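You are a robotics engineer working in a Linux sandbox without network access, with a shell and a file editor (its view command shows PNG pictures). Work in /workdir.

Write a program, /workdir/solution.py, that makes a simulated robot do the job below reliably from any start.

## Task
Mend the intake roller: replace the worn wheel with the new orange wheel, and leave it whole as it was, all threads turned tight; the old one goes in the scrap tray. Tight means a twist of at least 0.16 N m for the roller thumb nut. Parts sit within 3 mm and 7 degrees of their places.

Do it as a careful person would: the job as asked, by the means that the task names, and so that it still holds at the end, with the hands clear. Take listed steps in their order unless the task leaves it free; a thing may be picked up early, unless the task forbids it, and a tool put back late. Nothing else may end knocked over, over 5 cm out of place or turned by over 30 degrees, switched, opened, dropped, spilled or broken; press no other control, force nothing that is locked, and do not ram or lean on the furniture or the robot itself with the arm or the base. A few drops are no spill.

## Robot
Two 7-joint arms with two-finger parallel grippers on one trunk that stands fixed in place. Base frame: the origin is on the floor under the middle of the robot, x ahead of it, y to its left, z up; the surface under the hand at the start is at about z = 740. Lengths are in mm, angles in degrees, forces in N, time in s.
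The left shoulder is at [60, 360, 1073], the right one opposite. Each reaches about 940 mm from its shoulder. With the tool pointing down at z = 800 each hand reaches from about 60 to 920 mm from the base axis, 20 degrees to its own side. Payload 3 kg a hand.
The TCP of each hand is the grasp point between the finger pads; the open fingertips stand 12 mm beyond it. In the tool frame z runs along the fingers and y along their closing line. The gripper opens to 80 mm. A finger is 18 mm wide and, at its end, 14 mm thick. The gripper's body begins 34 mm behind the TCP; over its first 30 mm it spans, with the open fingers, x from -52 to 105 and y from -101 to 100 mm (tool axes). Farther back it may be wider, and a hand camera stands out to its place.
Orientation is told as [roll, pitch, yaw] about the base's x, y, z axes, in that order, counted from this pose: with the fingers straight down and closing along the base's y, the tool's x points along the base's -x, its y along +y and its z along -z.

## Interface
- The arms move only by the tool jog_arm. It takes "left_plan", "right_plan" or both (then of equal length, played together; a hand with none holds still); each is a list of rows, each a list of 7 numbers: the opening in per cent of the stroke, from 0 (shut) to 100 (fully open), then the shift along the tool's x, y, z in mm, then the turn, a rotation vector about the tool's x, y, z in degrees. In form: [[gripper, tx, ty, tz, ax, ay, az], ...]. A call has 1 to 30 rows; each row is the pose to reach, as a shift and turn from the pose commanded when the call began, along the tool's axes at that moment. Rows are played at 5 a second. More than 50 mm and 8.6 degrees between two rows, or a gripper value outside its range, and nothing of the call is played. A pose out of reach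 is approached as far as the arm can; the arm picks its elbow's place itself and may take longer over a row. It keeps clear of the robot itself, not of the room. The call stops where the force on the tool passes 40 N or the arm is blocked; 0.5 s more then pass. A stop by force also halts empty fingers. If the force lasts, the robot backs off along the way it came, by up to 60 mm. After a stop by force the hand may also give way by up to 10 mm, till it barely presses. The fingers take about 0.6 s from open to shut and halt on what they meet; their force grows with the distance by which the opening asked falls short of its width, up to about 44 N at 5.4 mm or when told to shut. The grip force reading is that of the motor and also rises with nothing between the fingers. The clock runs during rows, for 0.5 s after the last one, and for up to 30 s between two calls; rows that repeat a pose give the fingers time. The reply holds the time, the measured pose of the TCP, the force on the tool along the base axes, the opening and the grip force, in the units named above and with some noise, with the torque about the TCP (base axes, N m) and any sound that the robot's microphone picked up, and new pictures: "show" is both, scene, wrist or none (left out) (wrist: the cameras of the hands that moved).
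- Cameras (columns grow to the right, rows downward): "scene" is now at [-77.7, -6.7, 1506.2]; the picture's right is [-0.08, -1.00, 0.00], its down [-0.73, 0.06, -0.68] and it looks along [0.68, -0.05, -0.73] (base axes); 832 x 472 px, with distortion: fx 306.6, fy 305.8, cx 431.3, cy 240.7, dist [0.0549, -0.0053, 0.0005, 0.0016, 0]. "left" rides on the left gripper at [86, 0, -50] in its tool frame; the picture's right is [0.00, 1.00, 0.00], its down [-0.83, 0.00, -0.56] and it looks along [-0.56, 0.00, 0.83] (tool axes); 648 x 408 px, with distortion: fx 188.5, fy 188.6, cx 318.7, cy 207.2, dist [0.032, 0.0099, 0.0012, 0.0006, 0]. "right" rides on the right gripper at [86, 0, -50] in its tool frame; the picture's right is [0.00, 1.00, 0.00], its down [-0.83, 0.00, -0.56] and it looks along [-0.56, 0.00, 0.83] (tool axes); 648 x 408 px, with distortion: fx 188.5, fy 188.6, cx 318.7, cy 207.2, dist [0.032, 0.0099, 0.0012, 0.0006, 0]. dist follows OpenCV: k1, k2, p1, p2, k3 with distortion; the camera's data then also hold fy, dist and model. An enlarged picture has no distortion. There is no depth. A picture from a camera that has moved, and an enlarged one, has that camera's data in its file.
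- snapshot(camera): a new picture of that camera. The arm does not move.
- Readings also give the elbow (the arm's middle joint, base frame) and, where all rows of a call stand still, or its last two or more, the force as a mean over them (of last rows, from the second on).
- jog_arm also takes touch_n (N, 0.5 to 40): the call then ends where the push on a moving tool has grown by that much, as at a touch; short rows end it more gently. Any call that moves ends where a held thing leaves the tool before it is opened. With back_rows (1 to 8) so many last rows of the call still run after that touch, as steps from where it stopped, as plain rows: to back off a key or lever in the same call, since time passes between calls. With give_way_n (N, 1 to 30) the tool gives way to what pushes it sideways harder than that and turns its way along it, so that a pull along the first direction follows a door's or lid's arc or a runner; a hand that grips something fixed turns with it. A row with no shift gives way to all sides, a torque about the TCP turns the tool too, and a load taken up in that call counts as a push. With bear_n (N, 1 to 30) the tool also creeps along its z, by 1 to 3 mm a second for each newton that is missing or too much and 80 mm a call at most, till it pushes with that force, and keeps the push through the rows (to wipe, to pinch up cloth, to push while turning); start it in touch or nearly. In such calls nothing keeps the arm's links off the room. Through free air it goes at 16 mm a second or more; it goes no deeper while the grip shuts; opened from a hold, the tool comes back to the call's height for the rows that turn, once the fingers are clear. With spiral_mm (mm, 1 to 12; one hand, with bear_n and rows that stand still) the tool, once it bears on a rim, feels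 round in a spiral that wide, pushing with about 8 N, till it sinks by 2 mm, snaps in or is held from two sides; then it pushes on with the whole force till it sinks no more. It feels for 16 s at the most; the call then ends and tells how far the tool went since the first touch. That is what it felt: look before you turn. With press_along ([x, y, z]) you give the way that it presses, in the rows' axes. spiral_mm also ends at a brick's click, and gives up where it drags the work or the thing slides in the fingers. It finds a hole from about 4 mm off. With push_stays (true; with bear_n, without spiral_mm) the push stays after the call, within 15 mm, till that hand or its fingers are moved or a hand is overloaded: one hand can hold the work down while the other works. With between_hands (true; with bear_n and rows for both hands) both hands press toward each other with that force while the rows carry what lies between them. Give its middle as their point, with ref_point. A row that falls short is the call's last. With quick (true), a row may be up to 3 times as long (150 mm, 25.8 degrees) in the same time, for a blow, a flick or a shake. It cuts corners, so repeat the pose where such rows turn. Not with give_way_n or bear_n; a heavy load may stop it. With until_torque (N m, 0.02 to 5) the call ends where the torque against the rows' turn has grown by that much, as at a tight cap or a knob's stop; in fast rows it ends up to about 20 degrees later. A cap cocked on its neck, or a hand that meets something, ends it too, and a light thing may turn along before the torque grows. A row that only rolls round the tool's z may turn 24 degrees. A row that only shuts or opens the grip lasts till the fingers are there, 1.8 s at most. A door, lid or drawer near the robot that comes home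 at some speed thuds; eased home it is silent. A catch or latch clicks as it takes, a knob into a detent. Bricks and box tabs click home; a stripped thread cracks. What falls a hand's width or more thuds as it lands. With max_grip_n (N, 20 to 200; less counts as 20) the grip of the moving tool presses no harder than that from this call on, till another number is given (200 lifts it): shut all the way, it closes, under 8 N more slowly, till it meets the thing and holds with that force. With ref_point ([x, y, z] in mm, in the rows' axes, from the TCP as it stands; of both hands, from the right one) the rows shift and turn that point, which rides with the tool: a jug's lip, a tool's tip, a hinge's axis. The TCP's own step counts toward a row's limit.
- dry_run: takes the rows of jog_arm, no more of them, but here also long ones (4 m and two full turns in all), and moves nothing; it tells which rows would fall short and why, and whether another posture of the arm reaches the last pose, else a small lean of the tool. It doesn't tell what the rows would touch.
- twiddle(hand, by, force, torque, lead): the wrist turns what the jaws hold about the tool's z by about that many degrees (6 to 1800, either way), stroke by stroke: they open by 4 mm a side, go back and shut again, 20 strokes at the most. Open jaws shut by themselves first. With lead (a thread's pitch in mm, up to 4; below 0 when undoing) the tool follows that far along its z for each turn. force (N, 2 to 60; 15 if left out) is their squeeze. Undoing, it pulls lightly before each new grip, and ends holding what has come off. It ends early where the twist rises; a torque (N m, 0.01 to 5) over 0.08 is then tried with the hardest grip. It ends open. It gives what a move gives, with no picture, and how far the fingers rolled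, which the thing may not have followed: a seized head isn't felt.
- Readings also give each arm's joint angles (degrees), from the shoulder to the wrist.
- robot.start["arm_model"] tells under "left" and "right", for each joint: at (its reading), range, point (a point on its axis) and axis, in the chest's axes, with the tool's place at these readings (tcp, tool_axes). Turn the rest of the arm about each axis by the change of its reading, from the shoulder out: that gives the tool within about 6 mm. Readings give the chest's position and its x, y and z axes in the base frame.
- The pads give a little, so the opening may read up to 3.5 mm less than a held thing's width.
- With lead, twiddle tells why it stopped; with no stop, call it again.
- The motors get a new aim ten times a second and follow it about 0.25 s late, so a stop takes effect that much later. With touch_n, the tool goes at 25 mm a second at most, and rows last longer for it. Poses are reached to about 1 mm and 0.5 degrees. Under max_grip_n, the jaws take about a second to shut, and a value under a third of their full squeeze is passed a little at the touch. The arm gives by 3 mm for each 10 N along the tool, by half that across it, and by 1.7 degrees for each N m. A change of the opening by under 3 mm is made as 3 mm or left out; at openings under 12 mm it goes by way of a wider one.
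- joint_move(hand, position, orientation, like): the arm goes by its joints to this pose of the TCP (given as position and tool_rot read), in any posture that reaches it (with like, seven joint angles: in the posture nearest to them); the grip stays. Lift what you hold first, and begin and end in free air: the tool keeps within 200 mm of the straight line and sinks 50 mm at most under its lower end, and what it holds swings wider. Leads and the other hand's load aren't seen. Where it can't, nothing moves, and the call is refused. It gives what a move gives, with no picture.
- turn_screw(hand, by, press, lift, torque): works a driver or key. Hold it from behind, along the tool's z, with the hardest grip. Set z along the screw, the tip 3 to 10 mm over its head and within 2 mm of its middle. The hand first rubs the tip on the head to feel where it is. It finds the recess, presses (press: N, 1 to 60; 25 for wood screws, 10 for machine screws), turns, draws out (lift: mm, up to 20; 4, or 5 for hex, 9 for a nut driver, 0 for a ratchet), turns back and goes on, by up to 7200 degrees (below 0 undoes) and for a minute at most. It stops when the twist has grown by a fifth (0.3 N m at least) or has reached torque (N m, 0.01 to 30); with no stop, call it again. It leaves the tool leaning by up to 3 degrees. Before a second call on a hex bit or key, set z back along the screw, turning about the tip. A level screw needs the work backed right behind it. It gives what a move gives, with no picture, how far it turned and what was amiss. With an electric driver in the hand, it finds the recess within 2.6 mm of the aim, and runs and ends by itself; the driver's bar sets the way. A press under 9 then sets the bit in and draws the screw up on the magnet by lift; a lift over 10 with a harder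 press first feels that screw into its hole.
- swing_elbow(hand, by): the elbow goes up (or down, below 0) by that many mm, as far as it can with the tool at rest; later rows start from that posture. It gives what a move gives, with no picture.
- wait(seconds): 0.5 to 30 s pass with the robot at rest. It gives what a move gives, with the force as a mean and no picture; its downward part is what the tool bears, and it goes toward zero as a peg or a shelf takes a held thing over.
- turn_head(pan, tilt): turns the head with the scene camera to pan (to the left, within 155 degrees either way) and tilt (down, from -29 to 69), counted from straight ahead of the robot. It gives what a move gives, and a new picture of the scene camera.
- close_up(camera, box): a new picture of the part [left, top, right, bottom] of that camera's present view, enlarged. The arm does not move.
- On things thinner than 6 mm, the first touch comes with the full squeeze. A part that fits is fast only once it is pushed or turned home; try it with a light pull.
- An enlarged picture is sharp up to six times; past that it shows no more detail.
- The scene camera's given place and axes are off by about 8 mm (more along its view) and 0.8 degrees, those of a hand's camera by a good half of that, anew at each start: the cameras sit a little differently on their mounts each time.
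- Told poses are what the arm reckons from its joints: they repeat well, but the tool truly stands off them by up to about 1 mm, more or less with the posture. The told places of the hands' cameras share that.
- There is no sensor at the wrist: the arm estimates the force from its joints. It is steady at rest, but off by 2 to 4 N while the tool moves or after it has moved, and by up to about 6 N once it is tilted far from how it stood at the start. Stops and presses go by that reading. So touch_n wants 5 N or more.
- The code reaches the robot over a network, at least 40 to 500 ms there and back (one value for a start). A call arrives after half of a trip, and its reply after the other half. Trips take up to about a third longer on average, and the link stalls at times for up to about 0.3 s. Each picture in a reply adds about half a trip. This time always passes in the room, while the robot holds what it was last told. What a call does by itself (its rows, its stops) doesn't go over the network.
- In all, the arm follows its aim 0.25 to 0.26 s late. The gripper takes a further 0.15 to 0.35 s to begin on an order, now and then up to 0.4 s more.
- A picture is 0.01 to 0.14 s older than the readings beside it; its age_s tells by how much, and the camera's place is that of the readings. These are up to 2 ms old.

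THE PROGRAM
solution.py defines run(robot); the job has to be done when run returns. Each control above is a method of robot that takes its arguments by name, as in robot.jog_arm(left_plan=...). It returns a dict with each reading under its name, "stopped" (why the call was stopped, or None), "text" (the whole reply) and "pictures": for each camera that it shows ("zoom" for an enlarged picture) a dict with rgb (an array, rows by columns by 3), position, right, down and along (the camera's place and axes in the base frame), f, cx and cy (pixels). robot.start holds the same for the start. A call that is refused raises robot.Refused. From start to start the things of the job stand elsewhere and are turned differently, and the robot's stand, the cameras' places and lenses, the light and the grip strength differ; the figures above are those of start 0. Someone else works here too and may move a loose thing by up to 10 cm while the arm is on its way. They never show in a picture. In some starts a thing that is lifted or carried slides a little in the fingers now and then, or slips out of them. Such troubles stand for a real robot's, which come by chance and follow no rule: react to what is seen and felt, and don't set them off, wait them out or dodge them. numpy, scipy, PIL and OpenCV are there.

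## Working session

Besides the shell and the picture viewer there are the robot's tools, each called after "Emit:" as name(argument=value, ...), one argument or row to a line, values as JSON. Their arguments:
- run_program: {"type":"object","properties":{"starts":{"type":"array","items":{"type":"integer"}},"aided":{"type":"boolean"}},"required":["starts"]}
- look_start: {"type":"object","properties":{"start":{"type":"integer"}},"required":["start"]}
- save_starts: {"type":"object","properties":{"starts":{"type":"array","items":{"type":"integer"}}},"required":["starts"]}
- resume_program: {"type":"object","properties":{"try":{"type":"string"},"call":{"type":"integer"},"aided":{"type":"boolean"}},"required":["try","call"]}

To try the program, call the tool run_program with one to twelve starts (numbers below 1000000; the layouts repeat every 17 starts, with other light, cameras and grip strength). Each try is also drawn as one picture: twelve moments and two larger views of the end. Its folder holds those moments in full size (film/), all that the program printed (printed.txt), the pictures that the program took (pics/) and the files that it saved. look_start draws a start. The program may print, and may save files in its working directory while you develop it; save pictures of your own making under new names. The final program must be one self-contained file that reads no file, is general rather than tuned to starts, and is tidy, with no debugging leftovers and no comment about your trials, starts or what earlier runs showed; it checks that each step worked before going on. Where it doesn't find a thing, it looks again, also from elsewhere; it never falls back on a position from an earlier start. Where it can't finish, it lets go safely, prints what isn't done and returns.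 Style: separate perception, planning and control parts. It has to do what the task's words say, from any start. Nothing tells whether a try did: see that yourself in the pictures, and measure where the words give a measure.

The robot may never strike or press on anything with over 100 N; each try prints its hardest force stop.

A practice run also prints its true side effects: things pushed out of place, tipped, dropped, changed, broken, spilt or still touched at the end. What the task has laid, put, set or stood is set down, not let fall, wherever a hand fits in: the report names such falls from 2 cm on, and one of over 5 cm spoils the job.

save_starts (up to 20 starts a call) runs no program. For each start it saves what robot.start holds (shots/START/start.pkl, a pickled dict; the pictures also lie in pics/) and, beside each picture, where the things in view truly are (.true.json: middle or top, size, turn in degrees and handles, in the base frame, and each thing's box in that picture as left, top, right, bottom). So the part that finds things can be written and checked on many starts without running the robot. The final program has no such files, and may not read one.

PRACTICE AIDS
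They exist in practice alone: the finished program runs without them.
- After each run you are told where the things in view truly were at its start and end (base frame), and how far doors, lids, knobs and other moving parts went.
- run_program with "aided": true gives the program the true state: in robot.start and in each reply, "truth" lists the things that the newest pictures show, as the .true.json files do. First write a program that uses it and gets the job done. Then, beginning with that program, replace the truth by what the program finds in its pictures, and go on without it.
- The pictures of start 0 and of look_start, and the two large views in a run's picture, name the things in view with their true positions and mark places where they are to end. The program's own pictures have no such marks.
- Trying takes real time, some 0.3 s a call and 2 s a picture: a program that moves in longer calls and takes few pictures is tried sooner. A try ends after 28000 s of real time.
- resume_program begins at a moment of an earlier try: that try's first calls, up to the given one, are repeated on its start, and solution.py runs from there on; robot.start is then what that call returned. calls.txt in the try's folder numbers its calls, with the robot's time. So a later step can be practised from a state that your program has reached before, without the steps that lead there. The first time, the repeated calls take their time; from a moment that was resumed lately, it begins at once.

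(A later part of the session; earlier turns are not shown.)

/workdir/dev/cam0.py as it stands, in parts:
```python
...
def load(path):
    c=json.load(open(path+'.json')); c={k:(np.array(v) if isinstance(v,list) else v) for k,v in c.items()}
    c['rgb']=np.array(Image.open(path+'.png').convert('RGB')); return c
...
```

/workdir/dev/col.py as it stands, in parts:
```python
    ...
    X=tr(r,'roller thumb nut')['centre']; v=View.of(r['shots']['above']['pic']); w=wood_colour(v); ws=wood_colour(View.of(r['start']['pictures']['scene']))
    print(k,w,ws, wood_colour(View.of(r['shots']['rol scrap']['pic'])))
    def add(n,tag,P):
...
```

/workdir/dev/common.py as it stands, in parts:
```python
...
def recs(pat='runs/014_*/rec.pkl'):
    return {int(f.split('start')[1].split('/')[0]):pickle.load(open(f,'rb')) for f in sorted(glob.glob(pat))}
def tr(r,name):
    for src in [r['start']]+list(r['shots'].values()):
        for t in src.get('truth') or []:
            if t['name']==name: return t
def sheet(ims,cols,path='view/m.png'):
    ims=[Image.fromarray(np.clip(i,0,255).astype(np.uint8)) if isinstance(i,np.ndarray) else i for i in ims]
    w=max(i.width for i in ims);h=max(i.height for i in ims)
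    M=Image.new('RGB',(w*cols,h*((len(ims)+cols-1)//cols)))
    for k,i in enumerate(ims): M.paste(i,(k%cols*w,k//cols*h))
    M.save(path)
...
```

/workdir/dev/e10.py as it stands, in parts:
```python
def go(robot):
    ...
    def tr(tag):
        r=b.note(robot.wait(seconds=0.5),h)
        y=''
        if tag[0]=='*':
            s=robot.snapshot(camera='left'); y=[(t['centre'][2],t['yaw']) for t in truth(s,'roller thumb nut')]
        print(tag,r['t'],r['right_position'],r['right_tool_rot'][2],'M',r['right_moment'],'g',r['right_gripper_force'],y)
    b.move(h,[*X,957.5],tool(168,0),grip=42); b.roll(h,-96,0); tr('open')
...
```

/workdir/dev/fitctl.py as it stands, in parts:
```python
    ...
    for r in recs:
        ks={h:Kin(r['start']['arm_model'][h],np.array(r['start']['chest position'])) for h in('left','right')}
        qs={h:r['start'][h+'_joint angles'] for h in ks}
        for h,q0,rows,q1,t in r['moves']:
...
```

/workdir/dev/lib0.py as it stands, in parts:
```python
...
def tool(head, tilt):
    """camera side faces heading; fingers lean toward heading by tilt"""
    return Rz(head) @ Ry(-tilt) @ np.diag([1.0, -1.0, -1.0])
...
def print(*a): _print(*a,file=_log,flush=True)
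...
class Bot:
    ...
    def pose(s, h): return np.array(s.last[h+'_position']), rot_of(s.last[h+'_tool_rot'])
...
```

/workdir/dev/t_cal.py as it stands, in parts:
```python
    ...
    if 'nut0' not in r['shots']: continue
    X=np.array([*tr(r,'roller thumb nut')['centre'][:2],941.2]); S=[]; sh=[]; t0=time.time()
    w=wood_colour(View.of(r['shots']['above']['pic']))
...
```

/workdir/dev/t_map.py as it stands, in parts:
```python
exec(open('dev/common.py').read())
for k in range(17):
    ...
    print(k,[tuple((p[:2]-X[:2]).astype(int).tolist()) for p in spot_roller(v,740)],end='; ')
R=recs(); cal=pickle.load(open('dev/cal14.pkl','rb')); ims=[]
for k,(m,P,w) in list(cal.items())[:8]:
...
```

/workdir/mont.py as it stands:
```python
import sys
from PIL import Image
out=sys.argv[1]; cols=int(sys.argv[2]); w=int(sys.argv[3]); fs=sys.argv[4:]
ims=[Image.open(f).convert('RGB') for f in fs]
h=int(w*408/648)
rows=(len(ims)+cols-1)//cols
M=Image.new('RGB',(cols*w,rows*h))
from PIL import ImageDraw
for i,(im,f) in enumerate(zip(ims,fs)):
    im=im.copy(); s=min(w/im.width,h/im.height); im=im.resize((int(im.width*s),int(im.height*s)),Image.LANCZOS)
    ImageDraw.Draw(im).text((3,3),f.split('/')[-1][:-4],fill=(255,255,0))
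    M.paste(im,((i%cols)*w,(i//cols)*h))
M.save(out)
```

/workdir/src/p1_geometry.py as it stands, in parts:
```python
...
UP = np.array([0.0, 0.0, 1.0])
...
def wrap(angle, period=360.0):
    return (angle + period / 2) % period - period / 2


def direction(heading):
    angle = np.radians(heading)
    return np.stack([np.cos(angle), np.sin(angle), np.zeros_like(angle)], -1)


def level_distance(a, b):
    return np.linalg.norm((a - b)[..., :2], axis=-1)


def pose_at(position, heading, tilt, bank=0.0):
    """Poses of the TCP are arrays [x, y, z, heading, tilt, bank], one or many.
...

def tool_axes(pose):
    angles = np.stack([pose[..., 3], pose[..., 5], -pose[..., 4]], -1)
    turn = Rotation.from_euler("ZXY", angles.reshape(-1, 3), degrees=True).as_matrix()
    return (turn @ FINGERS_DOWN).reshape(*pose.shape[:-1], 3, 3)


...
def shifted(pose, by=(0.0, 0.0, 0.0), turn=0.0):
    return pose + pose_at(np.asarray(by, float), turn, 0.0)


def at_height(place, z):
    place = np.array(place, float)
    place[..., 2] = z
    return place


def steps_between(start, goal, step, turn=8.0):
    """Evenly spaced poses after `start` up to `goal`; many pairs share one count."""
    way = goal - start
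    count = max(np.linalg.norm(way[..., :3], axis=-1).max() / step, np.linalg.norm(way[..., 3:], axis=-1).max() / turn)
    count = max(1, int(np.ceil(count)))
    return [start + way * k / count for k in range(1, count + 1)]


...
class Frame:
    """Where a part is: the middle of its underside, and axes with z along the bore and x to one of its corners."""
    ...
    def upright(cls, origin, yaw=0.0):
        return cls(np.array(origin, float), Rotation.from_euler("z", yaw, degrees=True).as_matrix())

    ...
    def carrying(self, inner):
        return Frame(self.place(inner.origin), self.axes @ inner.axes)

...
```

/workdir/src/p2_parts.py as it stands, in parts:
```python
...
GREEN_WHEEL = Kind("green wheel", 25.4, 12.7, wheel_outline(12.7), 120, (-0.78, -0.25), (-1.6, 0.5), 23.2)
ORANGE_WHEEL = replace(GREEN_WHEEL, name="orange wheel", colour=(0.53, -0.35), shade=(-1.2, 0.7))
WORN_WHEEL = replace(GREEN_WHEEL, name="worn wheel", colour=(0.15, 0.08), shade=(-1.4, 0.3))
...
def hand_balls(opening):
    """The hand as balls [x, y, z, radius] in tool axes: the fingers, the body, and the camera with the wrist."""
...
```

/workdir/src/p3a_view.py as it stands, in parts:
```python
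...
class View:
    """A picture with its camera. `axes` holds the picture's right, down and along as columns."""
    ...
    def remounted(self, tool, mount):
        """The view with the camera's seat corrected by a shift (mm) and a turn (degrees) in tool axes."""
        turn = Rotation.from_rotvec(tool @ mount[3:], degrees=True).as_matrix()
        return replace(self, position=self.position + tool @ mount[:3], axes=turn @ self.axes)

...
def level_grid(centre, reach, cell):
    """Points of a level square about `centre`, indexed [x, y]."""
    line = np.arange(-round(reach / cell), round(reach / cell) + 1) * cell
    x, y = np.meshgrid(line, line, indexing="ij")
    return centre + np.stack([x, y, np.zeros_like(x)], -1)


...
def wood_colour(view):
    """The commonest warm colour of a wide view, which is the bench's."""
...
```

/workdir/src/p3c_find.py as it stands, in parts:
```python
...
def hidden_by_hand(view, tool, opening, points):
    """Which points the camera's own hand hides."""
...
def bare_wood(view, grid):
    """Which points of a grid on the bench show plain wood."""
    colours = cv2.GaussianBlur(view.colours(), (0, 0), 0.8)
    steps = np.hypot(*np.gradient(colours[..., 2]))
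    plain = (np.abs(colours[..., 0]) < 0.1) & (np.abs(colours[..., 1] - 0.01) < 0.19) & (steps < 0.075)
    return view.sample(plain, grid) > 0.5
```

View /workdir/view/m.png

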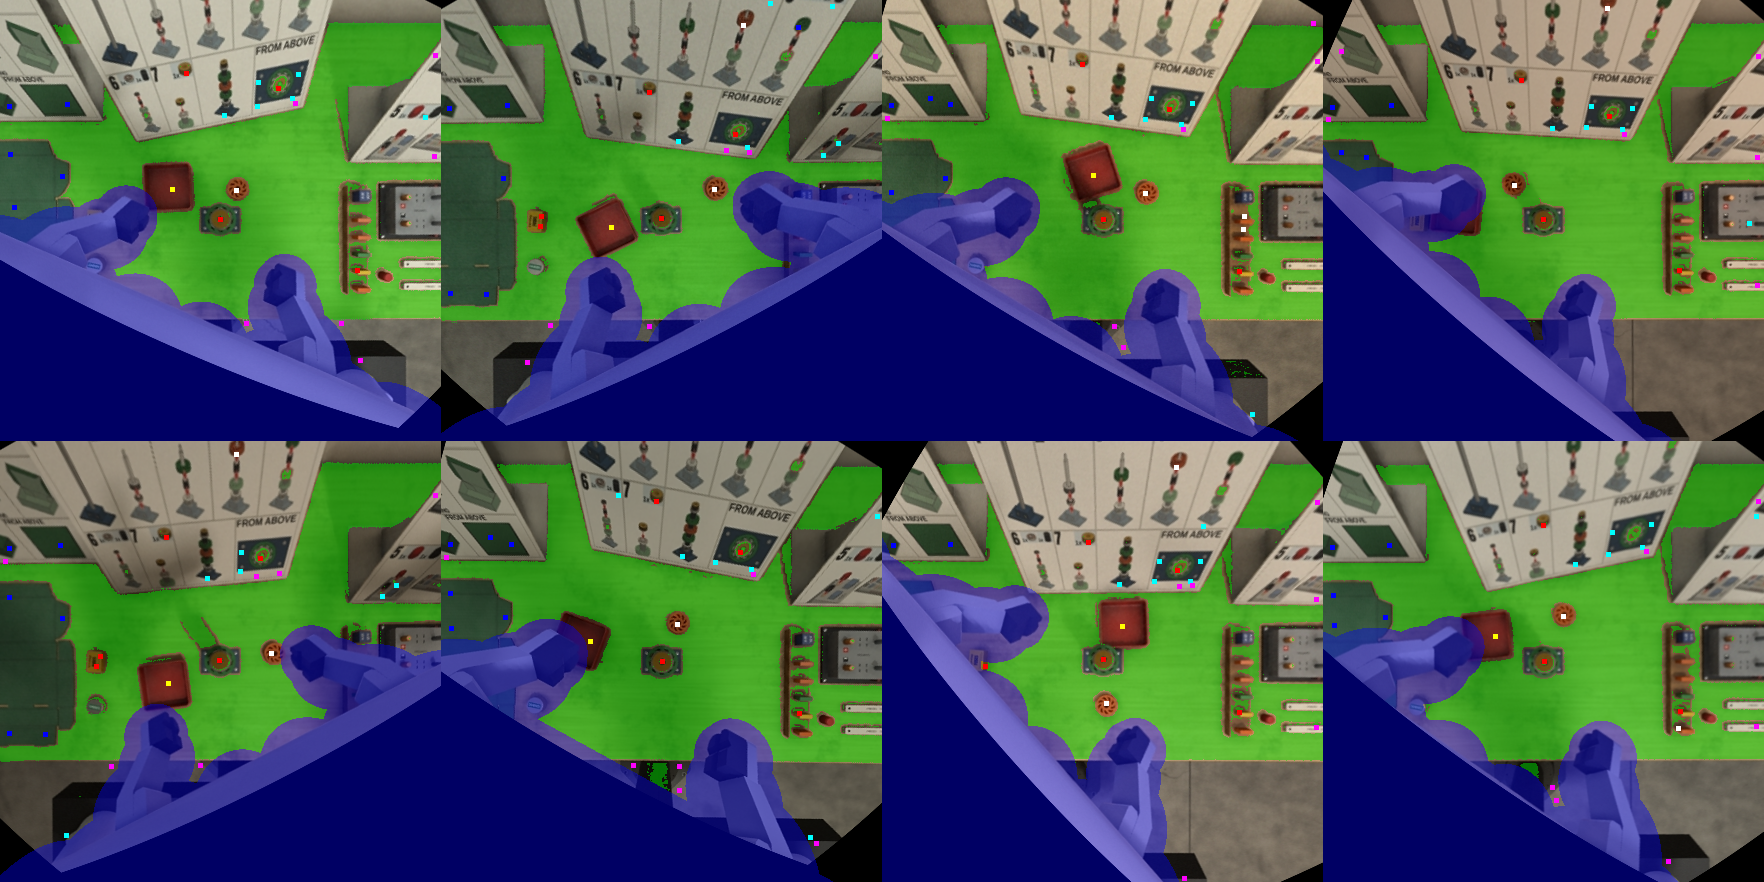

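```bash
cd /workdir; sed -i 's/ & (steps < 0.075)$/ \& (steps < 0.075) \& (colours[..., 2] > -1.2)/' src/p3c_find.py
cat > src/p4_plan.py <<'E'


# ---------------------------------------------------------------- planning

CRUISE = 255.0      # height of the TCP over the bench at which a held part clears the shaft
GRIP_HEIGHT = 16.5  # of the TCP over a held part's underside: the fingertips just clear the bench
HOVER = 45.0        # the last look at a part is taken from this far over the grip


def grip_pose(foot, heading, tilt, bank=0.0):
    """Holds a part that stands at `foot` with the lowest corner of the pads."""
    heading, tilt = np.asarray(heading, float), np.asarray(tilt, float)
    corner = np.interp(tilt, [0, 15, 45], [0.0, -3.0, 2.0])[..., None] * direction(heading)
    return pose_at(foot + GRIP_HEIGHT * UP - corner, heading, tilt, bank)


def hover_pose(grip):
    """Over the grip and set back, so that the camera looks down more steeply."""
    return shifted(grip, HOVER * UP - 12.0 * direction(grip[..., 3]))


def approach_opening(kind):
    return 2 * kind.radius + 20.0


@dataclass(eq=False)
class Thing:
    kind: Kind
    seat: float = 0.0       # the height of its underside over the bench when it is on the shaft
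    frame: Frame = None     # where it was last seen off the shaft


class Bench:
    """What stands where, as far as it has been seen."""
    CELL, REACH = 5.0, 600.0

    def __init__(self, foot, stack):
        self.foot, self.stack, self.loose = foot, stack, []
        self.grid = level_grid(foot, self.REACH, self.CELL)
        self.bare = np.zeros(self.grid.shape[:2], bool)
        self.tall = self.table = None

    def add_view(self, bare):
        """Whatever hides the wood up to the end of sight may be tall, except on the robot's side of the bench."""
        self.bare |= bare
        labels, _ = ndimage.label(ndimage.binary_opening(self.bare))
        wood = labels == np.bincount(labels[labels > 0], minlength=1).argmax()
        offset = self.grid - self.foot
        distance = np.linalg.norm(offset, axis=-1)
        sector = (np.degrees(np.arctan2(offset[..., 1], offset[..., 0])) % 360 // 3).astype(int)
        sight = np.array(ndimage.maximum(distance * wood, sector, np.arange(120)))
        self.table = self.grid[..., 0] > np.percentile(self.grid[wood][:, 0], 0.5)
        self.tall = self.table & (distance > np.maximum(sight[sector], 120.0))

    def refresh(self, bare, visible):
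        self.bare[visible] = bare[visible]

    def note(self, thing, frame):
        """Records a thing's place, or None once it is picked up; its outline is no longer unknown clutter."""
        for place in (thing.frame, frame):
            if place is not None:
                self.bare |= self.footprint(thing.kind, place)
        thing.frame = frame
        self.loose = [other for other in self.loose if other is not thing] + [thing] * (frame is not None)

    def footprint(self, kind, frame):
        spread = np.linalg.norm(kind.outline[:, 0, :2], axis=1).max() + 0.8 * kind.height + 8.0
        return level_distance(self.grid, frame.origin) < spread

    def clutter(self):
        known = ndimage.binary_closing(self.bare) | (level_distance(self.grid, self.foot) < 90.0)
        for thing in self.loose:
            known |= self.footprint(thing.kind, thing.frame)
        return self.table & ~known

    def distance_map(self, cells):
        return np.maximum(ndimage.distance_transform_edt(~cells) - 0.5, 0) * self.CELL

    def look_up(self, chart, points):
        index = np.rint((points - self.grid[0, 0])[..., :2] / self.CELL).astype(int).clip(0, len(chart) - 1)
        return chart[index[..., 0], index[..., 1]]

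    def distance_to(self, thing, points):
        """Level distance from the edge of a loose thing."""
        if thing.kind is TRAY:
            beyond = np.abs((points - thing.frame.origin) @ thing.frame.axes)[..., :2] - TRAY.radius
            return np.linalg.norm(beyond.clip(0), axis=-1)
        return (level_distance(points, thing.frame.origin) - thing.kind.radius).clip(0)

    def obstacles(self, ignore=()):
        """A function that gives the gap between balls and the surroundings, with or without the roller."""
        charts = [(self.distance_map(self.tall), 275.0), (self.distance_map(self.clutter()), 48.0)]
        roller = [(55.0, 8.0), (32.0, 32.0), (25.4, 92.5), (10.5, 117.2), (7.3, HEX_TOP), (4.0, STUD_TOP)]
        roller += [(thing.kind.radius, thing.seat + thing.kind.height) for thing in self.stack]

        def gaps(centres, radii, with_roller):
            height = centres[..., 2] - self.foot[2]
            prisms = [(self.look_up(chart, centres), top) for chart, top in charts]
            prisms += [(self.distance_to(thing, centres), thing.kind.height) for thing in self.loose if thing not in ignore]
            from_axis = np.where(with_roller[:, None], level_distance(centres, self.foot), np.inf)
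            prisms += [((from_axis - radius).clip(0), top) for radius, top in roller]
            nearest = np.min([np.hypot(level, (height - top).clip(0)) for level, top in prisms], 0)
            return (nearest - radii).min(-1)
        return gaps

    def parking_places(self, kind, count=45):
        """Bare places for a part, near the roller and the robot, that leave room to get at the other things."""
        places = self.grid[::4, ::4].reshape(-1, 3)
        room = self.look_up(self.distance_map(self.clutter() | ~self.table), places) - kind.radius
        from_roller = level_distance(places, self.foot)
        cost = from_roller + 0.4 * (places[:, 0] - self.foot[0]) + 3 * (60.0 - room).clip(0)
        for thing in self.loose:
            apart = self.distance_to(thing, places) - kind.radius
            room = np.minimum(room, apart)
            cost += 3 * ((70.0 if thing.kind is ORANGE_WHEEL else 45.0) - apart).clip(0)
        usable = np.flatnonzero((room > 22.0) & (from_roller > 115.0) & (from_roller < 380.0))
        best = usable[np.argsort(cost[usable])[:count]]
        return places[best], cost[best]


class Linkage:
    """An arm's kinematics, for many postures at once."""
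    LEVER = 200.0       # mm that weigh as much as a radian
    STRAIGHT_ELBOW = 29.0

    def __init__(self, model, chest_position, chest_axes):
        chest = Frame(np.array(chest_position, float), np.array(chest_axes, float).T)
        self.rest, self.limits = np.array(model["at"], float), np.array(model["range"], float)
        self.limits[3, 0] = max(self.limits[3, 0], self.STRAIGHT_ELBOW)
        self.points, self.ways = chest.place(np.array(model["point"])), np.array(model["axis"]) @ chest.axes.T
        self.tool = chest.carrying(Frame(np.array(model["tcp"], float), np.array(model["tool_axes"], float).T))

    def forward(self, joints):
        """The TCP, the tool's axes, the joints' points and the Jacobian."""
        turn, shift = np.tile(np.eye(3), (len(joints), 1, 1)), np.zeros((len(joints), 3))
        points, ways = [], []
        for point, way, angle in zip(self.points, self.ways, (joints - self.rest).T):
            points.append(turn @ point + shift)
            ways.append(turn @ way)
            turn = turn @ Rotation.from_rotvec(angle[:, None] * way, degrees=True).as_matrix()
            shift = points[-1] - turn @ point
        points, ways, tcp = np.stack(points, 1), np.stack(ways, 1), turn @ self.tool.origin + shift
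        jacobian = np.concatenate([np.cross(ways, tcp[:, None] - points), self.LEVER * ways], -1).transpose(0, 2, 1)
        return tcp, turn @ self.tool.axes, points, jacobian

    def follow(self, joints, poses):
        """Steps to nearby poses with the least joint motion, as the arm does. Also tells by how much it fell short."""
        goal = tool_axes(poses)
        for _ in range(3):
            tcp, axes, points, jacobian = self.forward(joints)
            turn = Rotation.from_matrix(goal @ axes.transpose(0, 2, 1)).as_rotvec()
            error = np.concatenate([poses[:, :3] - tcp, self.LEVER * turn], 1)
            square = jacobian @ jacobian.transpose(0, 2, 1)
            step = np.degrees(jacobian.transpose(0, 2, 1) @ np.linalg.solve(square + 25 * np.eye(6), error[..., None]))
            joints = joints + step[..., 0].clip(-15, 15)
        return joints, points, square, np.linalg.norm(error, axis=1)

    def margin(self, joints):
        return np.minimum(joints - self.limits[:, 0], self.limits[:, 1] - joints).min(1)


class Planner:
    """Chooses how an arm takes and leaves things by rehearsing many ways of doing it."""

    def __init__(self, arm, bench):
        self.arm, self.bench = arm, bench

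    def cruising(self, pose):
        return at_height(pose, self.bench.foot[2] + CRUISE)

    def route(self, start, goal):
        """Up, across and down; straight where the two poses are close."""
        start, goal = np.broadcast_arrays(start, goal)
        close = (level_distance(start, goal) < 30.0) & (np.abs(start - goal)[..., 3:].max(-1) < 16.0)
        rise = np.where(close[..., None], start, at_height(start, np.maximum(start[..., 2], self.bench.foot[2] + CRUISE)))
        return [rise, np.where(close[..., None], at_height(goal, np.maximum(start, goal)[..., 2]), self.cruising(goal)), goal]

    def headings(self, step, reach=330.0):
        return self.arm.pose[3] + step * np.arange(-(reach // step), reach // step + 1)

    def rehearse(self, stops, opening, ignore):
        """A cost for each way of visiting the stops in turn; infinite where the arm can't or would touch something."""
        count, linkage = len(stops[0]), self.arm.linkage
        gaps = self.bench.obstacles(ignore)
        balls = np.concatenate(hand_balls(opening))
        radii = np.concatenate([balls[:, 3], [62.0, 56.0, 56.0]])
        joints, here = np.tile(self.arm.joints, (count, 1)), np.tile(self.arm.pose, (count, 1))
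        alive, travel = np.arange(count), np.zeros(count)
        gap, margin, agility = (np.full(count, np.inf) for _ in range(3))
        for stop in stops:
            for corner in self.route(here, stop):
                for poses in steps_between(here, corner, 45.0, 12.0) if np.any(here != corner) else []:
                    poses = poses[alive]
                    moved, points, square, short = linkage.follow(joints[alive], poses)
                    hand = poses[:, None, :3] + balls[:, :3] @ tool_axes(poses).transpose(0, 2, 1)
                    forearm = [points[:, 4] + share * (points[:, 3] - points[:, 4]) for share in (0.0, 0.25, 0.5)]
                    centres = np.concatenate([hand, np.stack(forearm, 1)], 1)
                    off_shaft = level_distance(poses, self.bench.foot) > 6.0
                    over_bench = (centres[:, 8:, 2] - radii[8:]).min(1) - self.bench.foot[2] + 12.0
                    leaving = 30.0 * (np.linalg.norm(poses[:, :3] - self.arm.pose[:3], axis=1) < 50.0) * (poses[:, 2] > self.arm.pose[2])
                    gap[alive] = np.min([gap[alive], gaps(centres, radii, off_shaft) + leaving, over_bench], 0)
                    margin[alive] = np.minimum(margin[alive], np.where(short < 3.0, linkage.margin(moved), -1.0))
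                    travel[alive] += np.abs(moved - joints[alive]).max(1)
                    joints[alive] = moved
                    alive = alive[(gap[alive] > 2.0) & (margin[alive] > 5.0)]
                    if not len(alive):
                        return np.full(count, np.inf)
                here = corner
            jacobian = linkage.forward(joints)[3]
            agility = np.minimum(agility, np.linalg.svd(jacobian, compute_uv=False)[:, -1])
        cost = np.full(count, np.inf)
        cost[alive] = (8 * (20.0 - gap).clip(0) + 3 * (25.0 - margin).clip(0) + 3 * (60.0 - agility).clip(0) + 0.15 * travel)[alive]
        self.last = (gap, margin, agility, travel)
        return cost

    def choose(self, stops, opening, ignore=(), bias=0.0):
        """The best of the ways, as its stops, or None."""
        stops = [stop.reshape(-1, 6) for stop in np.broadcast_arrays(*stops)]
        if not len(stops[0]):
            return None
        cost = self.rehearse(stops, opening, ignore) + np.ravel(bias)
        self.best = [round(float(v[cost.argmin()]), 1) for v in (cost, *self.last)] if np.isfinite(cost.min()) else None
        return [stop[cost.argmin()] for stop in stops] if np.isfinite(cost.min()) else None

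    def on_shaft(self, thing, heading):
        return grip_pose(self.bench.foot + thing.seat * UP, heading, thing.kind.tilt)

    def at_shaft(self, thing):
        """The grip on a part of the stack."""
        way = self.choose([self.on_shaft(thing, self.headings(10.0))], approach_opening(thing.kind))
        return way and way[0]

    def for_strokes(self, nut, turn):
        """A grip on the nut from which the wrist has room for a stroke; positive turns undo it."""
        grip = self.on_shaft(nut, self.headings(6.0, 360.0))
        way = self.choose([grip, shifted(grip, turn=turn)], approach_opening(NUT))
        return way and way[0]

    def parking(self, thing, grip):
        """Where to set down a part that is taken with this grip."""
        places, cost = self.bench.parking_places(thing.kind)
        turns = np.arange(-60.0, 61.0, 20.0) if grip[4] > 10 else np.arange(-270.0, 271.0, 45.0)
        goals = grip_pose(places[:, None], grip[3] + turns, grip[4], grip[5])
        way = self.choose([grip, goals], approach_opening(thing.kind), [thing], np.repeat(0.5 * cost, len(turns)))
        return way and way[1]

    def fitting(self, thing, shaft_yaw):
        """The grips on the bench and on the shaft that bring a part's bore in line with the shaft."""
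        headings = self.headings(10.0, 200.0)[:, None]
        sixths = np.arange(-2, 3)
        turn = wrap(shaft_yaw - thing.frame.yaw, 120.0) + 60.0 * sixths
        grips = grip_pose(thing.frame.origin, headings, thing.kind.tilt)
        bias = np.broadcast_to(25.0 * (sixths % 2) * (thing.kind.period == 120), (len(headings), len(sixths)))
        return self.choose([grips, self.on_shaft(thing, headings + turn)], approach_opening(thing.kind), [thing], bias)

    def taking(self, thing, tilts, banks=(0.0,)):
        """Any grip on a part that stands on the bench."""
        heading, tilt, bank = np.meshgrid(self.headings(10.0, 270.0), tilts, banks, indexing="ij")
        grips = grip_pose(thing.frame.origin, heading, tilt, bank)
        way = self.choose([grips], approach_opening(thing.kind), [thing], 8.0 * np.abs(bank))
        return way and way[0]
E
cat > dev/t_plan.py <<'E'
exec(open('dev/common.py').read())
R=recs(); cal=pickle.load(open('dev/cal14.pkl','rb')); ims=[]
class FakeArm:
    def __init__(s,start,name):
        s.linkage=Linkage(start['arm_model'][name],start['chest position'],start['chest axes']); s.joints=np.array(start[name+'_joint angles'])
        s.pose=pose_at(np.array(start[name+'_position']),180.,0.)
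    def goto(s,pl,goal):
        for c in pl.route(s.pose,goal):
            for p in steps_between(s.pose,c,30): s.joints=s.linkage.follow(s.joints[None],p[None])[0][0]
            s.pose=c
for k in [int(a) for a in sys.argv[1:]]:
    r=R[k]; X=np.array([*tr(r,'roller thumb nut')['centre'][:2],740.]); name='left' if X[1]>0 else 'right'
    m,P,w=cal.get(k,(np.zeros(6),X,wood_colour(View.of(r['shots']['near']['pic']))))
    stack=[Thing(kd,s) for kd,s in STACK]; b=Bench(X,list(stack))
    for tag in ('near','above'):
        if tag not in r['shots']: continue
        s=r['shots'][tag]; v=replace(View.of(s['pic']),wood=w).remounted(s['tcp'][1],m)
        b.add_view(bare_wood(v,b.grid)&~hidden_by_hand(v,Frame(*s['tcp']),80,b.grid))
    W=tr(r,'orange wheel') or {'centre':[852,39],'yaw':-89}; T=tr(r,'rol scrap'); new=Thing(ORANGE_WHEEL,stack[0].seat); tray=Thing(TRAY)
    b.note(new,Frame.upright([*W['centre'][:2],740],W['yaw'])); b.note(tray,Frame.upright([*T['top'][:2],740],T['yaw']))
    a=FakeArm(r['start'],name); pl=Planner(a,b); t0=time.time(); out=[]
    a.goto(pl,pose_at(X+[0,0,255],180.,0.))
    g=pl.for_strokes(stack[-1],288); out.append(f'nut h{g[3]:.0f} {pl.best}'); a.goto(pl,g); a.goto(pl,shifted(g,turn=288)); g=a.pose
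    for th in stack[:0:-1]:
        if th.kind is not NUT: g=pl.at_shaft(th); out.append(f'h{g[3]:.0f} {pl.best[1:4]}'); a.goto(pl,pl.cruising(g))
        p=pl.parking(th,g); out.append(f'park {(p[:2]-X[:2]).round()} h{p[3]:.0f} {pl.best[1:4]}'); a.goto(pl,g); b.stack.remove(th); a.goto(pl,p); b.note(th,Frame.upright(at_height(p[:3],740))); a.goto(pl,pl.cruising(p))
    b.stack.clear()
    f=pl.fitting(new,-90); out.append(f'FIT {f and (f[0][3].round(),f[1][3].round())} {pl.best}')
    if not f or pl.best[0]>150: g=pl.taking(new,(45,35,25,18,10,0),(-7,0,7)); out.append(f'TAKE {g} {pl.best}')
    print(k,name,round(time.time()-t0,1),'; '.join(out[:2]+out[-5:]))
    im=np.zeros(b.grid.shape); im[b.bare]=(0,120,0); im[b.clutter()]=(150,150,0); im[b.tall]=(150,0,0)
    for th in b.loose: im[b.distance_to(th,b.grid)<=0]=(255,255,255) if th in stack else (255,128,0)
    im[level_distance(b.grid,X)<25]=(0,0,255); ims.append(im[::-1,::-1])
sheet(ims,6)
E
python3 dev/t_plan.py 0 1 2 4 5 7 8 9 10 14 15 16
```

```text
Traceback (most recent call last):
  File "/workdir/dev/t_plan.py", line 23, in <module>
    g=pl.for_strokes(stack[-1],288); out.append(f'nut h{g[3]:.0f} {pl.best}'); a.goto(pl,g); a.goto(pl,shifted(g,turn=288)); g=a.pose
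  File "p4_plan", line 236, in for_strokes
  File "p4_plan", line 221, in choose
  File "p4_plan", line 198, in rehearse
  File "p1_geometry", line 23, in level_distance
    g=pl.for_strokes(stack[-1],288); out.append(f'nut h{g[3]:.0f} {pl.best}'); a.goto(pl,g); a.goto(pl,shifted(g,turn=288)); g=a.pose
                           ^^^^^
ValueError: operands could not be broadcast together with shapes (121,6) (3,) 
```

View /workdir/view/m.png

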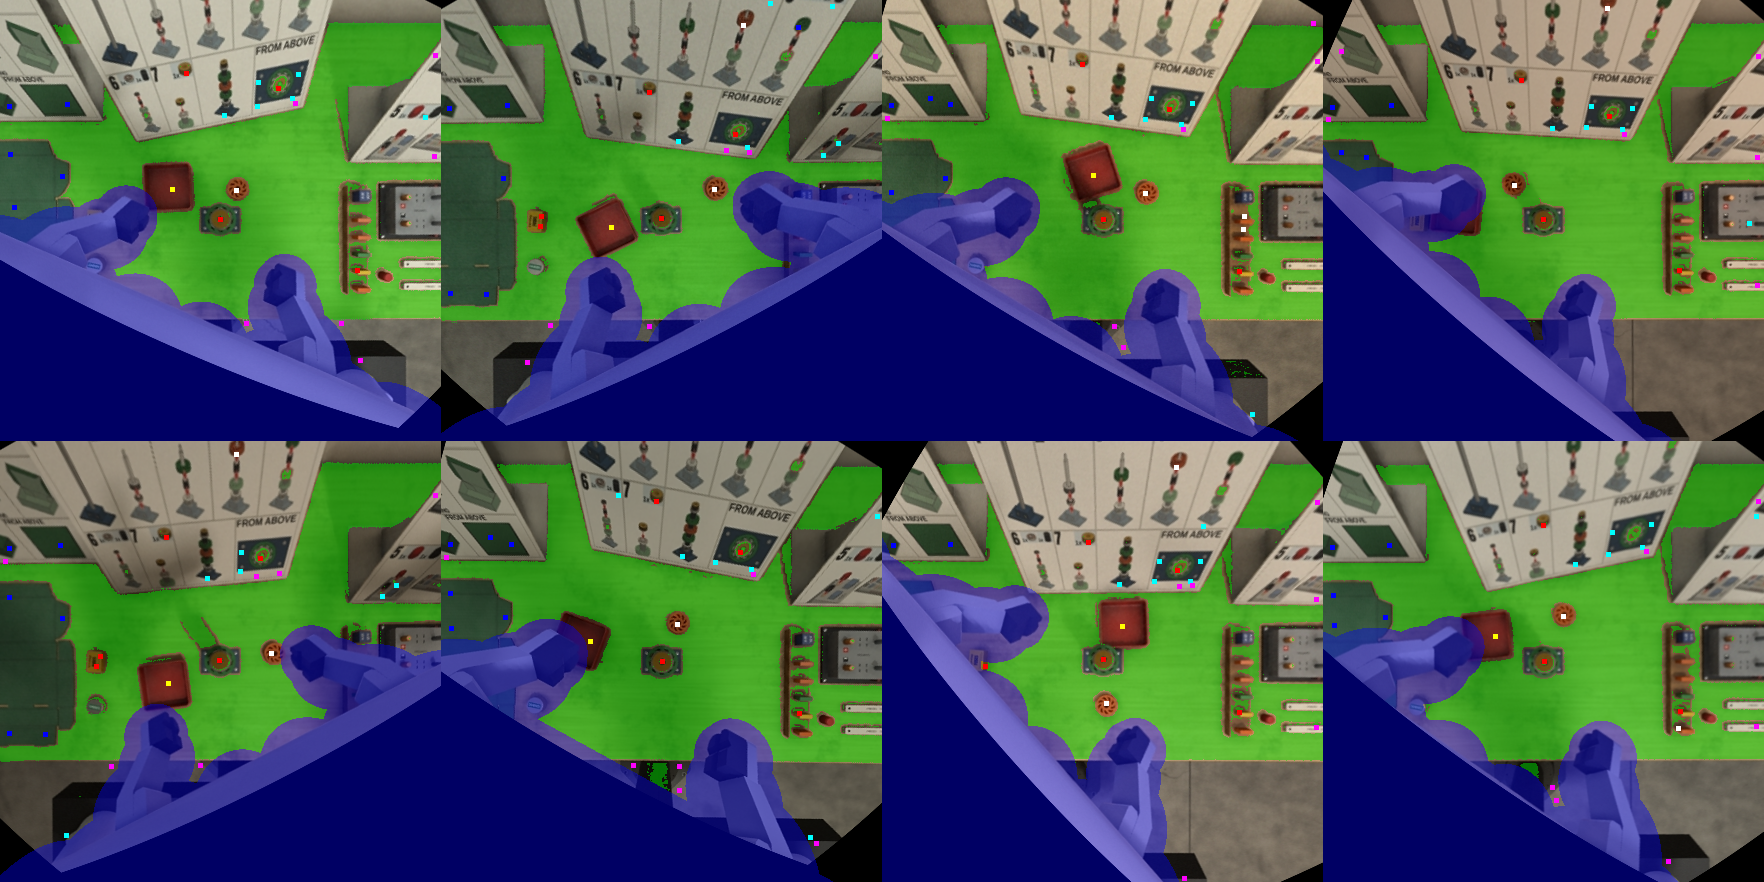

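```bash
cd /workdir; sed -i 's/np.linalg.norm((a - b)\[..., :2\], axis=-1)/np.linalg.norm(a[..., :2] - b[..., :2], axis=-1)/' src/p1_geometry.py; python3 dev/t_plan.py 0 1 2 4 5 7 8 9 10 14 15 16
```

```text
0 right 3.4 nut h120 [68.3, 123.5, 20.3, 92.8, 360.9]; park [-120.    0.] h408 [23.9, 20.7, 57.4]; h328 [34.3, 41.0, 92.6]; park [-141.  -98.] h288 [21.4, 29.2, 92.5]; h328 [25.1, 32.0, 86.7]; park [-162.  121.] h328 [24.3, 29.9, 85.8]; FIT (np.float64(128.0), np.float64(89.0)) [69.3, 15.6, 30.9, 106.4, 228.8]
1 left 4.7 nut h-42 [99.1, 77.0, 18.2, 92.9, 525.1]; park [-100.  -60.] h201 [31.3, 19.3, 65.2]; park [-178. -100.] h171 [18.4, 53.4, 100.3]; h221 [27.3, 58.5, 103.9]; park [-159. -198.] h241 [17.4, 43.6, 58.9]; FIT (np.float64(41.0), np.float64(100.0)) [167.0, 9.5, 10.7, 95.7, 270.0]; TAKE [581.71 -66.17 756.5   31.    35.     0.  ] [29.0, 24.5, 28.7, 94.6, 193.1]
2 right 3.2 nut h96 [55.4, 64.9, 25.4, 89.4, 369.2]; park [-120.  100.] h384 [24.8, 27.1, 83.7]; h334 [25.0, 37.1, 64.7]; park [ 59. 102.] h294 [20.1, 32.4, 64.7]; h274 [29.4, 43.3, 88.8]; park [-81. 161.] h314 [20.4, 51.5, 88.8]; FIT (np.float64(324.0), np.float64(280.0)) [24.9, 21.0, 37.8, 80.8, 166.3]
4 right 3.6 nut h114 [52.5, 91.3, 26.5, 88.0, 349.9]; park [-120.    0.] h402 [26.9, 25.4, 80.8]; park [-141.  -98.] h302 [21.6, 38.4, 77.5]; h332 [25.5, 39.5, 90.3]; park [-62. 141.] h332 [20.4, 45.6, 90.4]; FIT None None; TAKE [ 768.  -131.   756.5  202.     0.     0. ] [16.1, 31.6, 33.8, 69.5, 107.6]
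5 right 2.6 nut h114 [65.8, 136.7, 21.3, 93.2, 364.7]; park [-120.   20.] h402 [19.5, 21.3, 62.0]; h312 [41.9, 45.2, 91.0]; park [-141.  -78.] h292 [24.3, 29.4, 91.0]; h312 [24.9, 31.9, 90.1]; park [ 18. 121.] h332 [21.4, 28.0, 89.1]; FIT (np.float64(172.0), np.float64(139.0)) [28.3, 23.5, 35.4, 101.0, 188.4]
7 right 2.6 nut h114 [52.6, 116.1, 26.3, 88.3, 350.5]; park [-120.    0.] h402 [26.9, 24.2, 80.2]; h342 [25.4, 38.8, 76.1]; park [-22. 121.] h342 [21.8, 46.7, 76.2]; h322 [28.3, 64.6, 97.8]; park [-142.  -79.] h342 [22.4, 26.7, 84.7]; FIT (np.float64(272.0), np.float64(326.0)) [21.2, 19.9, 27.8, 95.9, 136.5]
8 right 3.9 nut h108 [53.2, 137.7, 26.2, 83.8, 354.3]; park [-100.  -60.] h351 [22.6, 26.2, 83.3]; park [ -42. -139.] h341 [21.0, 36.7, 67.4]; h341 [24.8, 46.7, 71.2]; park [-162.  101.] h341 [24.3, 46.2, 71.3]; FIT None None; TAKE [ 842.01 -119.13  756.5   401.     25.      0.  ] [64.8, 17.0, 18.8, 67.8, 147.7]
9 left 3.2 nut h-42 [125.1, 18.2, 24.4, 48.9, 503.4]; park [-120.    0.] h201 [25.4, 26.0, 49.4]; park [-140.  162.] h281 [20.6, 29.6, 68.3]; h281 [30.4, 29.4, 76.4]; park [-180.  -58.] h261 [16.3, 29.3, 70.2]; FIT None None; TAKE None None
10 right 3.7 nut h114 [67.4, 126.3, 20.7, 91.6, 364.2]; park [-120.   20.] h402 [19.5, 20.6, 62.3]; park [-161.  101.] h312 [24.3, 30.3, 75.7]; h312 [31.8, 43.6, 94.0]; park [ 18. 121.] h332 [21.1, 29.8, 93.2]; FIT (np.float64(132.0), np.float64(193.0)) [181.5, 2.1, 24.2, 75.4, 236.7]; TAKE [ 621.11 -189.01  756.5   132.     25.      0.  ] [23.9, 25.5, 36.3, 103.8, 159.4]
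14 right 3.6 nut h108 [53.0, 105.1, 27.2, 83.6, 353.7]; park [-120.   20.] h396 [26.4, 28.3, 83.6]; park [-161.  101.] h316 [24.3, 54.9, 97.3]; h316 [32.0, 57.8, 96.6]; park [-162.  -39.] h336 [21.4, 31.7, 84.3]; FIT None None; TAKE [794.58 -58.2  756.5  296.    25.     7.  ] [246.1, 2.0, 24.2, 50.7, 108.3]
15 left 2.9 nut h-42 [99.1, 86.4, 18.2, 93.0, 525.1]; park [-100.  -60.] h201 [31.3, 19.2, 65.2]; h81 [25.0, 46.3, 100.6]; park [-181.  -42.] h61 [20.4, 41.3, 100.6]; h61 [27.9, 42.9, 105.9]; park [-182. -121.] h41 [18.5, 47.8, 105.8]; FIT (np.float64(41.0), np.float64(96.0)) [16.9, 24.3, 47.0, 96.7, 112.6]
16 right 4.7 nut h120 [51.9, 131.1, 25.3, 90.1, 345.7]; park [-120.    0.] h408 [23.9, 24.7, 78.4]; park [-141. -118.] h308 [24.2, 32.2, 80.3]; h338 [25.6, 33.2, 94.5]; park [-162.   61.] h338 [21.8, 44.5, 94.7]; FIT None None; TAKE [699.  -69.  756.5 308.    0.    0. ] [10.8, 23.1, 39.8, 84.1, 71.9]
```

```bash
cd /workdir; cat > dev/t_plan2.py <<'E'
exec(open('dev/t_plan.py').read().split('for k in [')[0])
import json
for k,Wp in ((9,(852,39)),(14,(794,-57)),(8,(841,-120))):
  r=R[k]; X=np.array([*tr(r,'roller thumb nut')['centre'][:2],740.])
  T=json.load(open(glob.glob(f'shots/{k}/pics/*scene.true.json')[0])); L=[t for t in T if 'leaflet' in t['name'] and 'roller' in t['name']]
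  L=L or [t for t in tr.__globals__['R'][k]['start']['truth'] if 'leaflet' in t['name']]
  print(k,[(t['name'],t['centre'],t['yaw']) for t in L])
  for name in ('left','right'):
    b=Bench(X,[]); F=Frame.upright(L[0]['centre'],L[0]['yaw']+90)
    b.add_view((((b.grid-F.origin)@F.axes)[...,0]<-96)&(b.grid[...,0]>X[0]-250))
    new=Thing(ORANGE_WHEEL,117); b.note(new,Frame.upright([*Wp,740],0))
    a=FakeArm(r['start'],name); pl=Planner(a,b); a.goto(pl,pose_at(X+[-100,0,255],180.,0.)); a.goto(pl,pose_at(X+[-60,0,255],30. if name=='left' else 330.,45.))
    for banks in ((0,),(-4,4),(-8,8),(-12,12),(-20,20)):
        h,t,bk=np.meshgrid(pl.headings(6,270),(45,35,30,25,20,15,10,5,0,-10,-20,-30),banks,indexing='ij')
        w=pl.choose([grip_pose(new.frame.origin,h,t,bk)],62,[new]); print('  ',name,banks,w and w[0][3:],pl.best)
E
python3 dev/t_plan2.py
```

```text
Traceback (most recent call last):
  File "/workdir/dev/t_plan2.py", line 5, in <module>
    T=json.load(open(glob.glob(f'shots/{k}/pics/*scene.true.json')[0])); L=[t for t in T if 'leaflet' in t['name'] and 'roller' in t['name']]
                                                                                                         ~^^^^^^^^
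TypeError: string indices must be integers, not 'str'
```

```bash
cd /workdir; sed -i "s/\[0\])); L=\[t for t in T/[0]))['things']; L=[t for t in T/" dev/t_plan2.py; python3 dev/t_plan2.py
```

```text
9 []Traceback (most recent call last):
  File "/workdir/dev/t_plan2.py", line 9, in <module>
    b=Bench(X,[]); F=Frame.upright(L[0]['centre'],L[0]['yaw']+90)
                                   ~^^^
IndexError: list index out of range
```

```bash
cd /workdir; python3 - <<'E'
import json,glob,pickle
for k in (9,14,8):
    s=set()
    for f in glob.glob(f'shots/{k}/pics/*.true.json'):
        for t in json.load(open(f))['things']:
            if 'leaflet' in t['name']: s.add((t['name'],tuple(t['centre']),t['yaw']))
    r=pickle.load(open(f'runs/014_start{k}/rec.pkl','rb'))
    for sh in r['shots'].values():
        for t in sh['truth']:
            if 'leaflet' in t['name']: s.add((t['name'],tuple(t['centre']),t['yaw']))
    print(k,s)
E
python3 mont.py view/m.png 2 800 runs/014_start9/pics/000_scene.png runs/014_start9/pics/000_left.png
```

```text
9 set()
14 {('roller leaflet', (1012.0, -144.0, 873.0), -93.0)}
8 {('roller leaflet', (1043.0, -87.0, 873.0), -79.0)}
```

View /workdir/view/m.png

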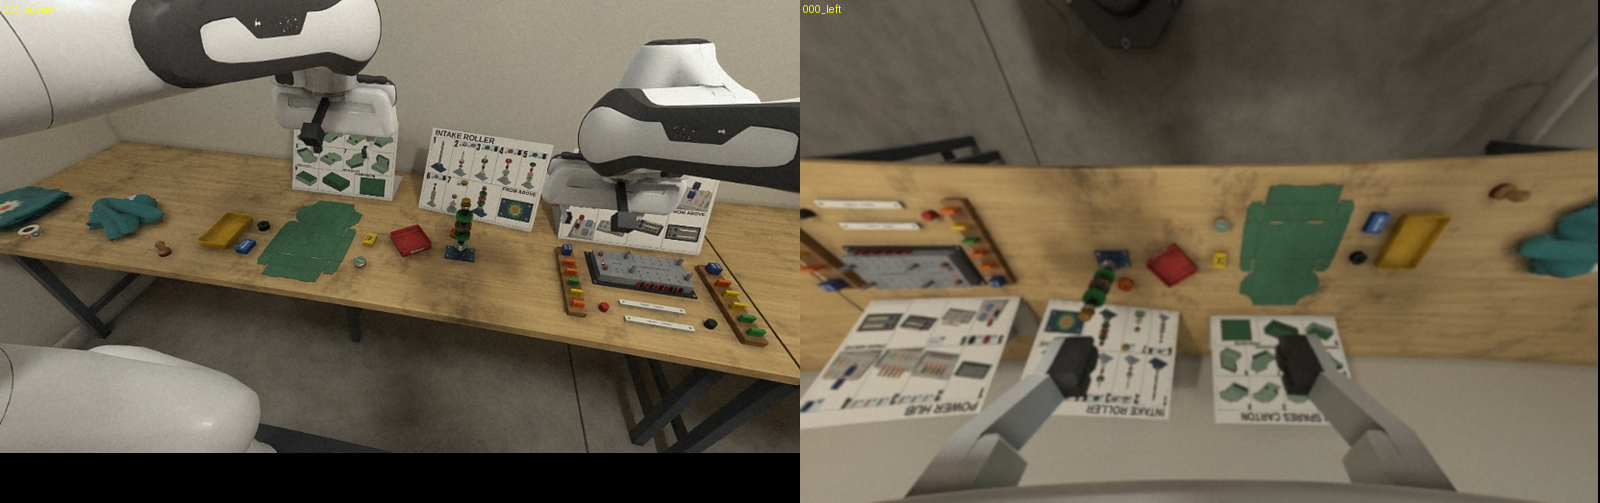

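```bash
cd /workdir; python3 - <<'E'
s=open('dev/t_plan2.py').read()
i=s.index('  T=json'); j=s.index("  for name in")
s=s[:i]+"  L=[{9:dict(centre=(1030,10,873),yaw=-93),14:dict(centre=(1012,-144,873),yaw=-93),8:dict(centre=(1043,-87,873),yaw=-79)}[k]]; print(k)\n"+s[j:]
open('dev/t_plan2.py','w').write(s)
E
python3 dev/t_plan2.py
```

```text
9
   left (0,) None None
   left (-4, 4) None None
   left (-8, 8) None None
   left (-12, 12) [ -6.  25. -12.] [214.2, 3.5, 16.0, 46.5, 99.3]
   left (-20, 20) [  0.  25. -20.] [196.3, 3.4, 15.9, 52.6, 94.3]
   right (0,) None None
   right (-4, 4) None None
   right (-8, 8) None None
   right (-12, 12) None None
   right (-20, 20) None None
14
   left (0,) [ 6. 25.  0.] [225.0, 4.9, 16.4, 37.7, 79.2]
   left (-4, 4) [12. 30. -4.] [159.6, 4.6, 23.2, 52.9, 67.0]
   left (-8, 8) [12. 20. -8.] [96.9, 20.1, 17.2, 39.3, 77.2]
   left (-12, 12) [ 18.  25. -12.] [39.0, 17.8, 24.3, 56.7, 64.8]
   left (-20, 20) [ 30.  20. -20.] [9.0, 22.0, 25.1, 61.9, 59.9]
   right (0,) [306.  45.   0.] [222.9, 4.2, 17.1, 40.1, 87.5]
   right (-4, 4) [306.  45.   4.] [181.2, 2.8, 23.2, 51.4, 81.8]
   right (-8, 8) [288.  25.   8.] [139.1, 13.8, 18.9, 41.0, 92.3]
   right (-12, 12) [282.  25.  12.] [93.7, 17.7, 20.6, 43.9, 90.0]
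   right (-20, 20) [276.  25.  20.] [76.7, 13.7, 26.8, 55.3, 81.7]
8
   left (0,) None None
   left (-4, 4) None None
   left (-8, 8) None None
   left (-12, 12) None None
   left (-20, 20) None None
   right (0,) [396.  30.   0.] [72.6, 13.7, 24.5, 67.5, 137.9]
   right (-4, 4) [396.  30.   4.] [39.2, 18.9, 21.7, 69.5, 139.6]
   right (-8, 8) [390.  30.   8.] [26.3, 24.7, 22.9, 69.6, 133.8]
   right (-12, 12) [384.  30.  12.] [25.6, 27.2, 22.9, 69.4, 128.1]
   right (-20, 20) [366.  25.  20.] [19.8, 19.9, 24.3, 70.3, 111.1]
```

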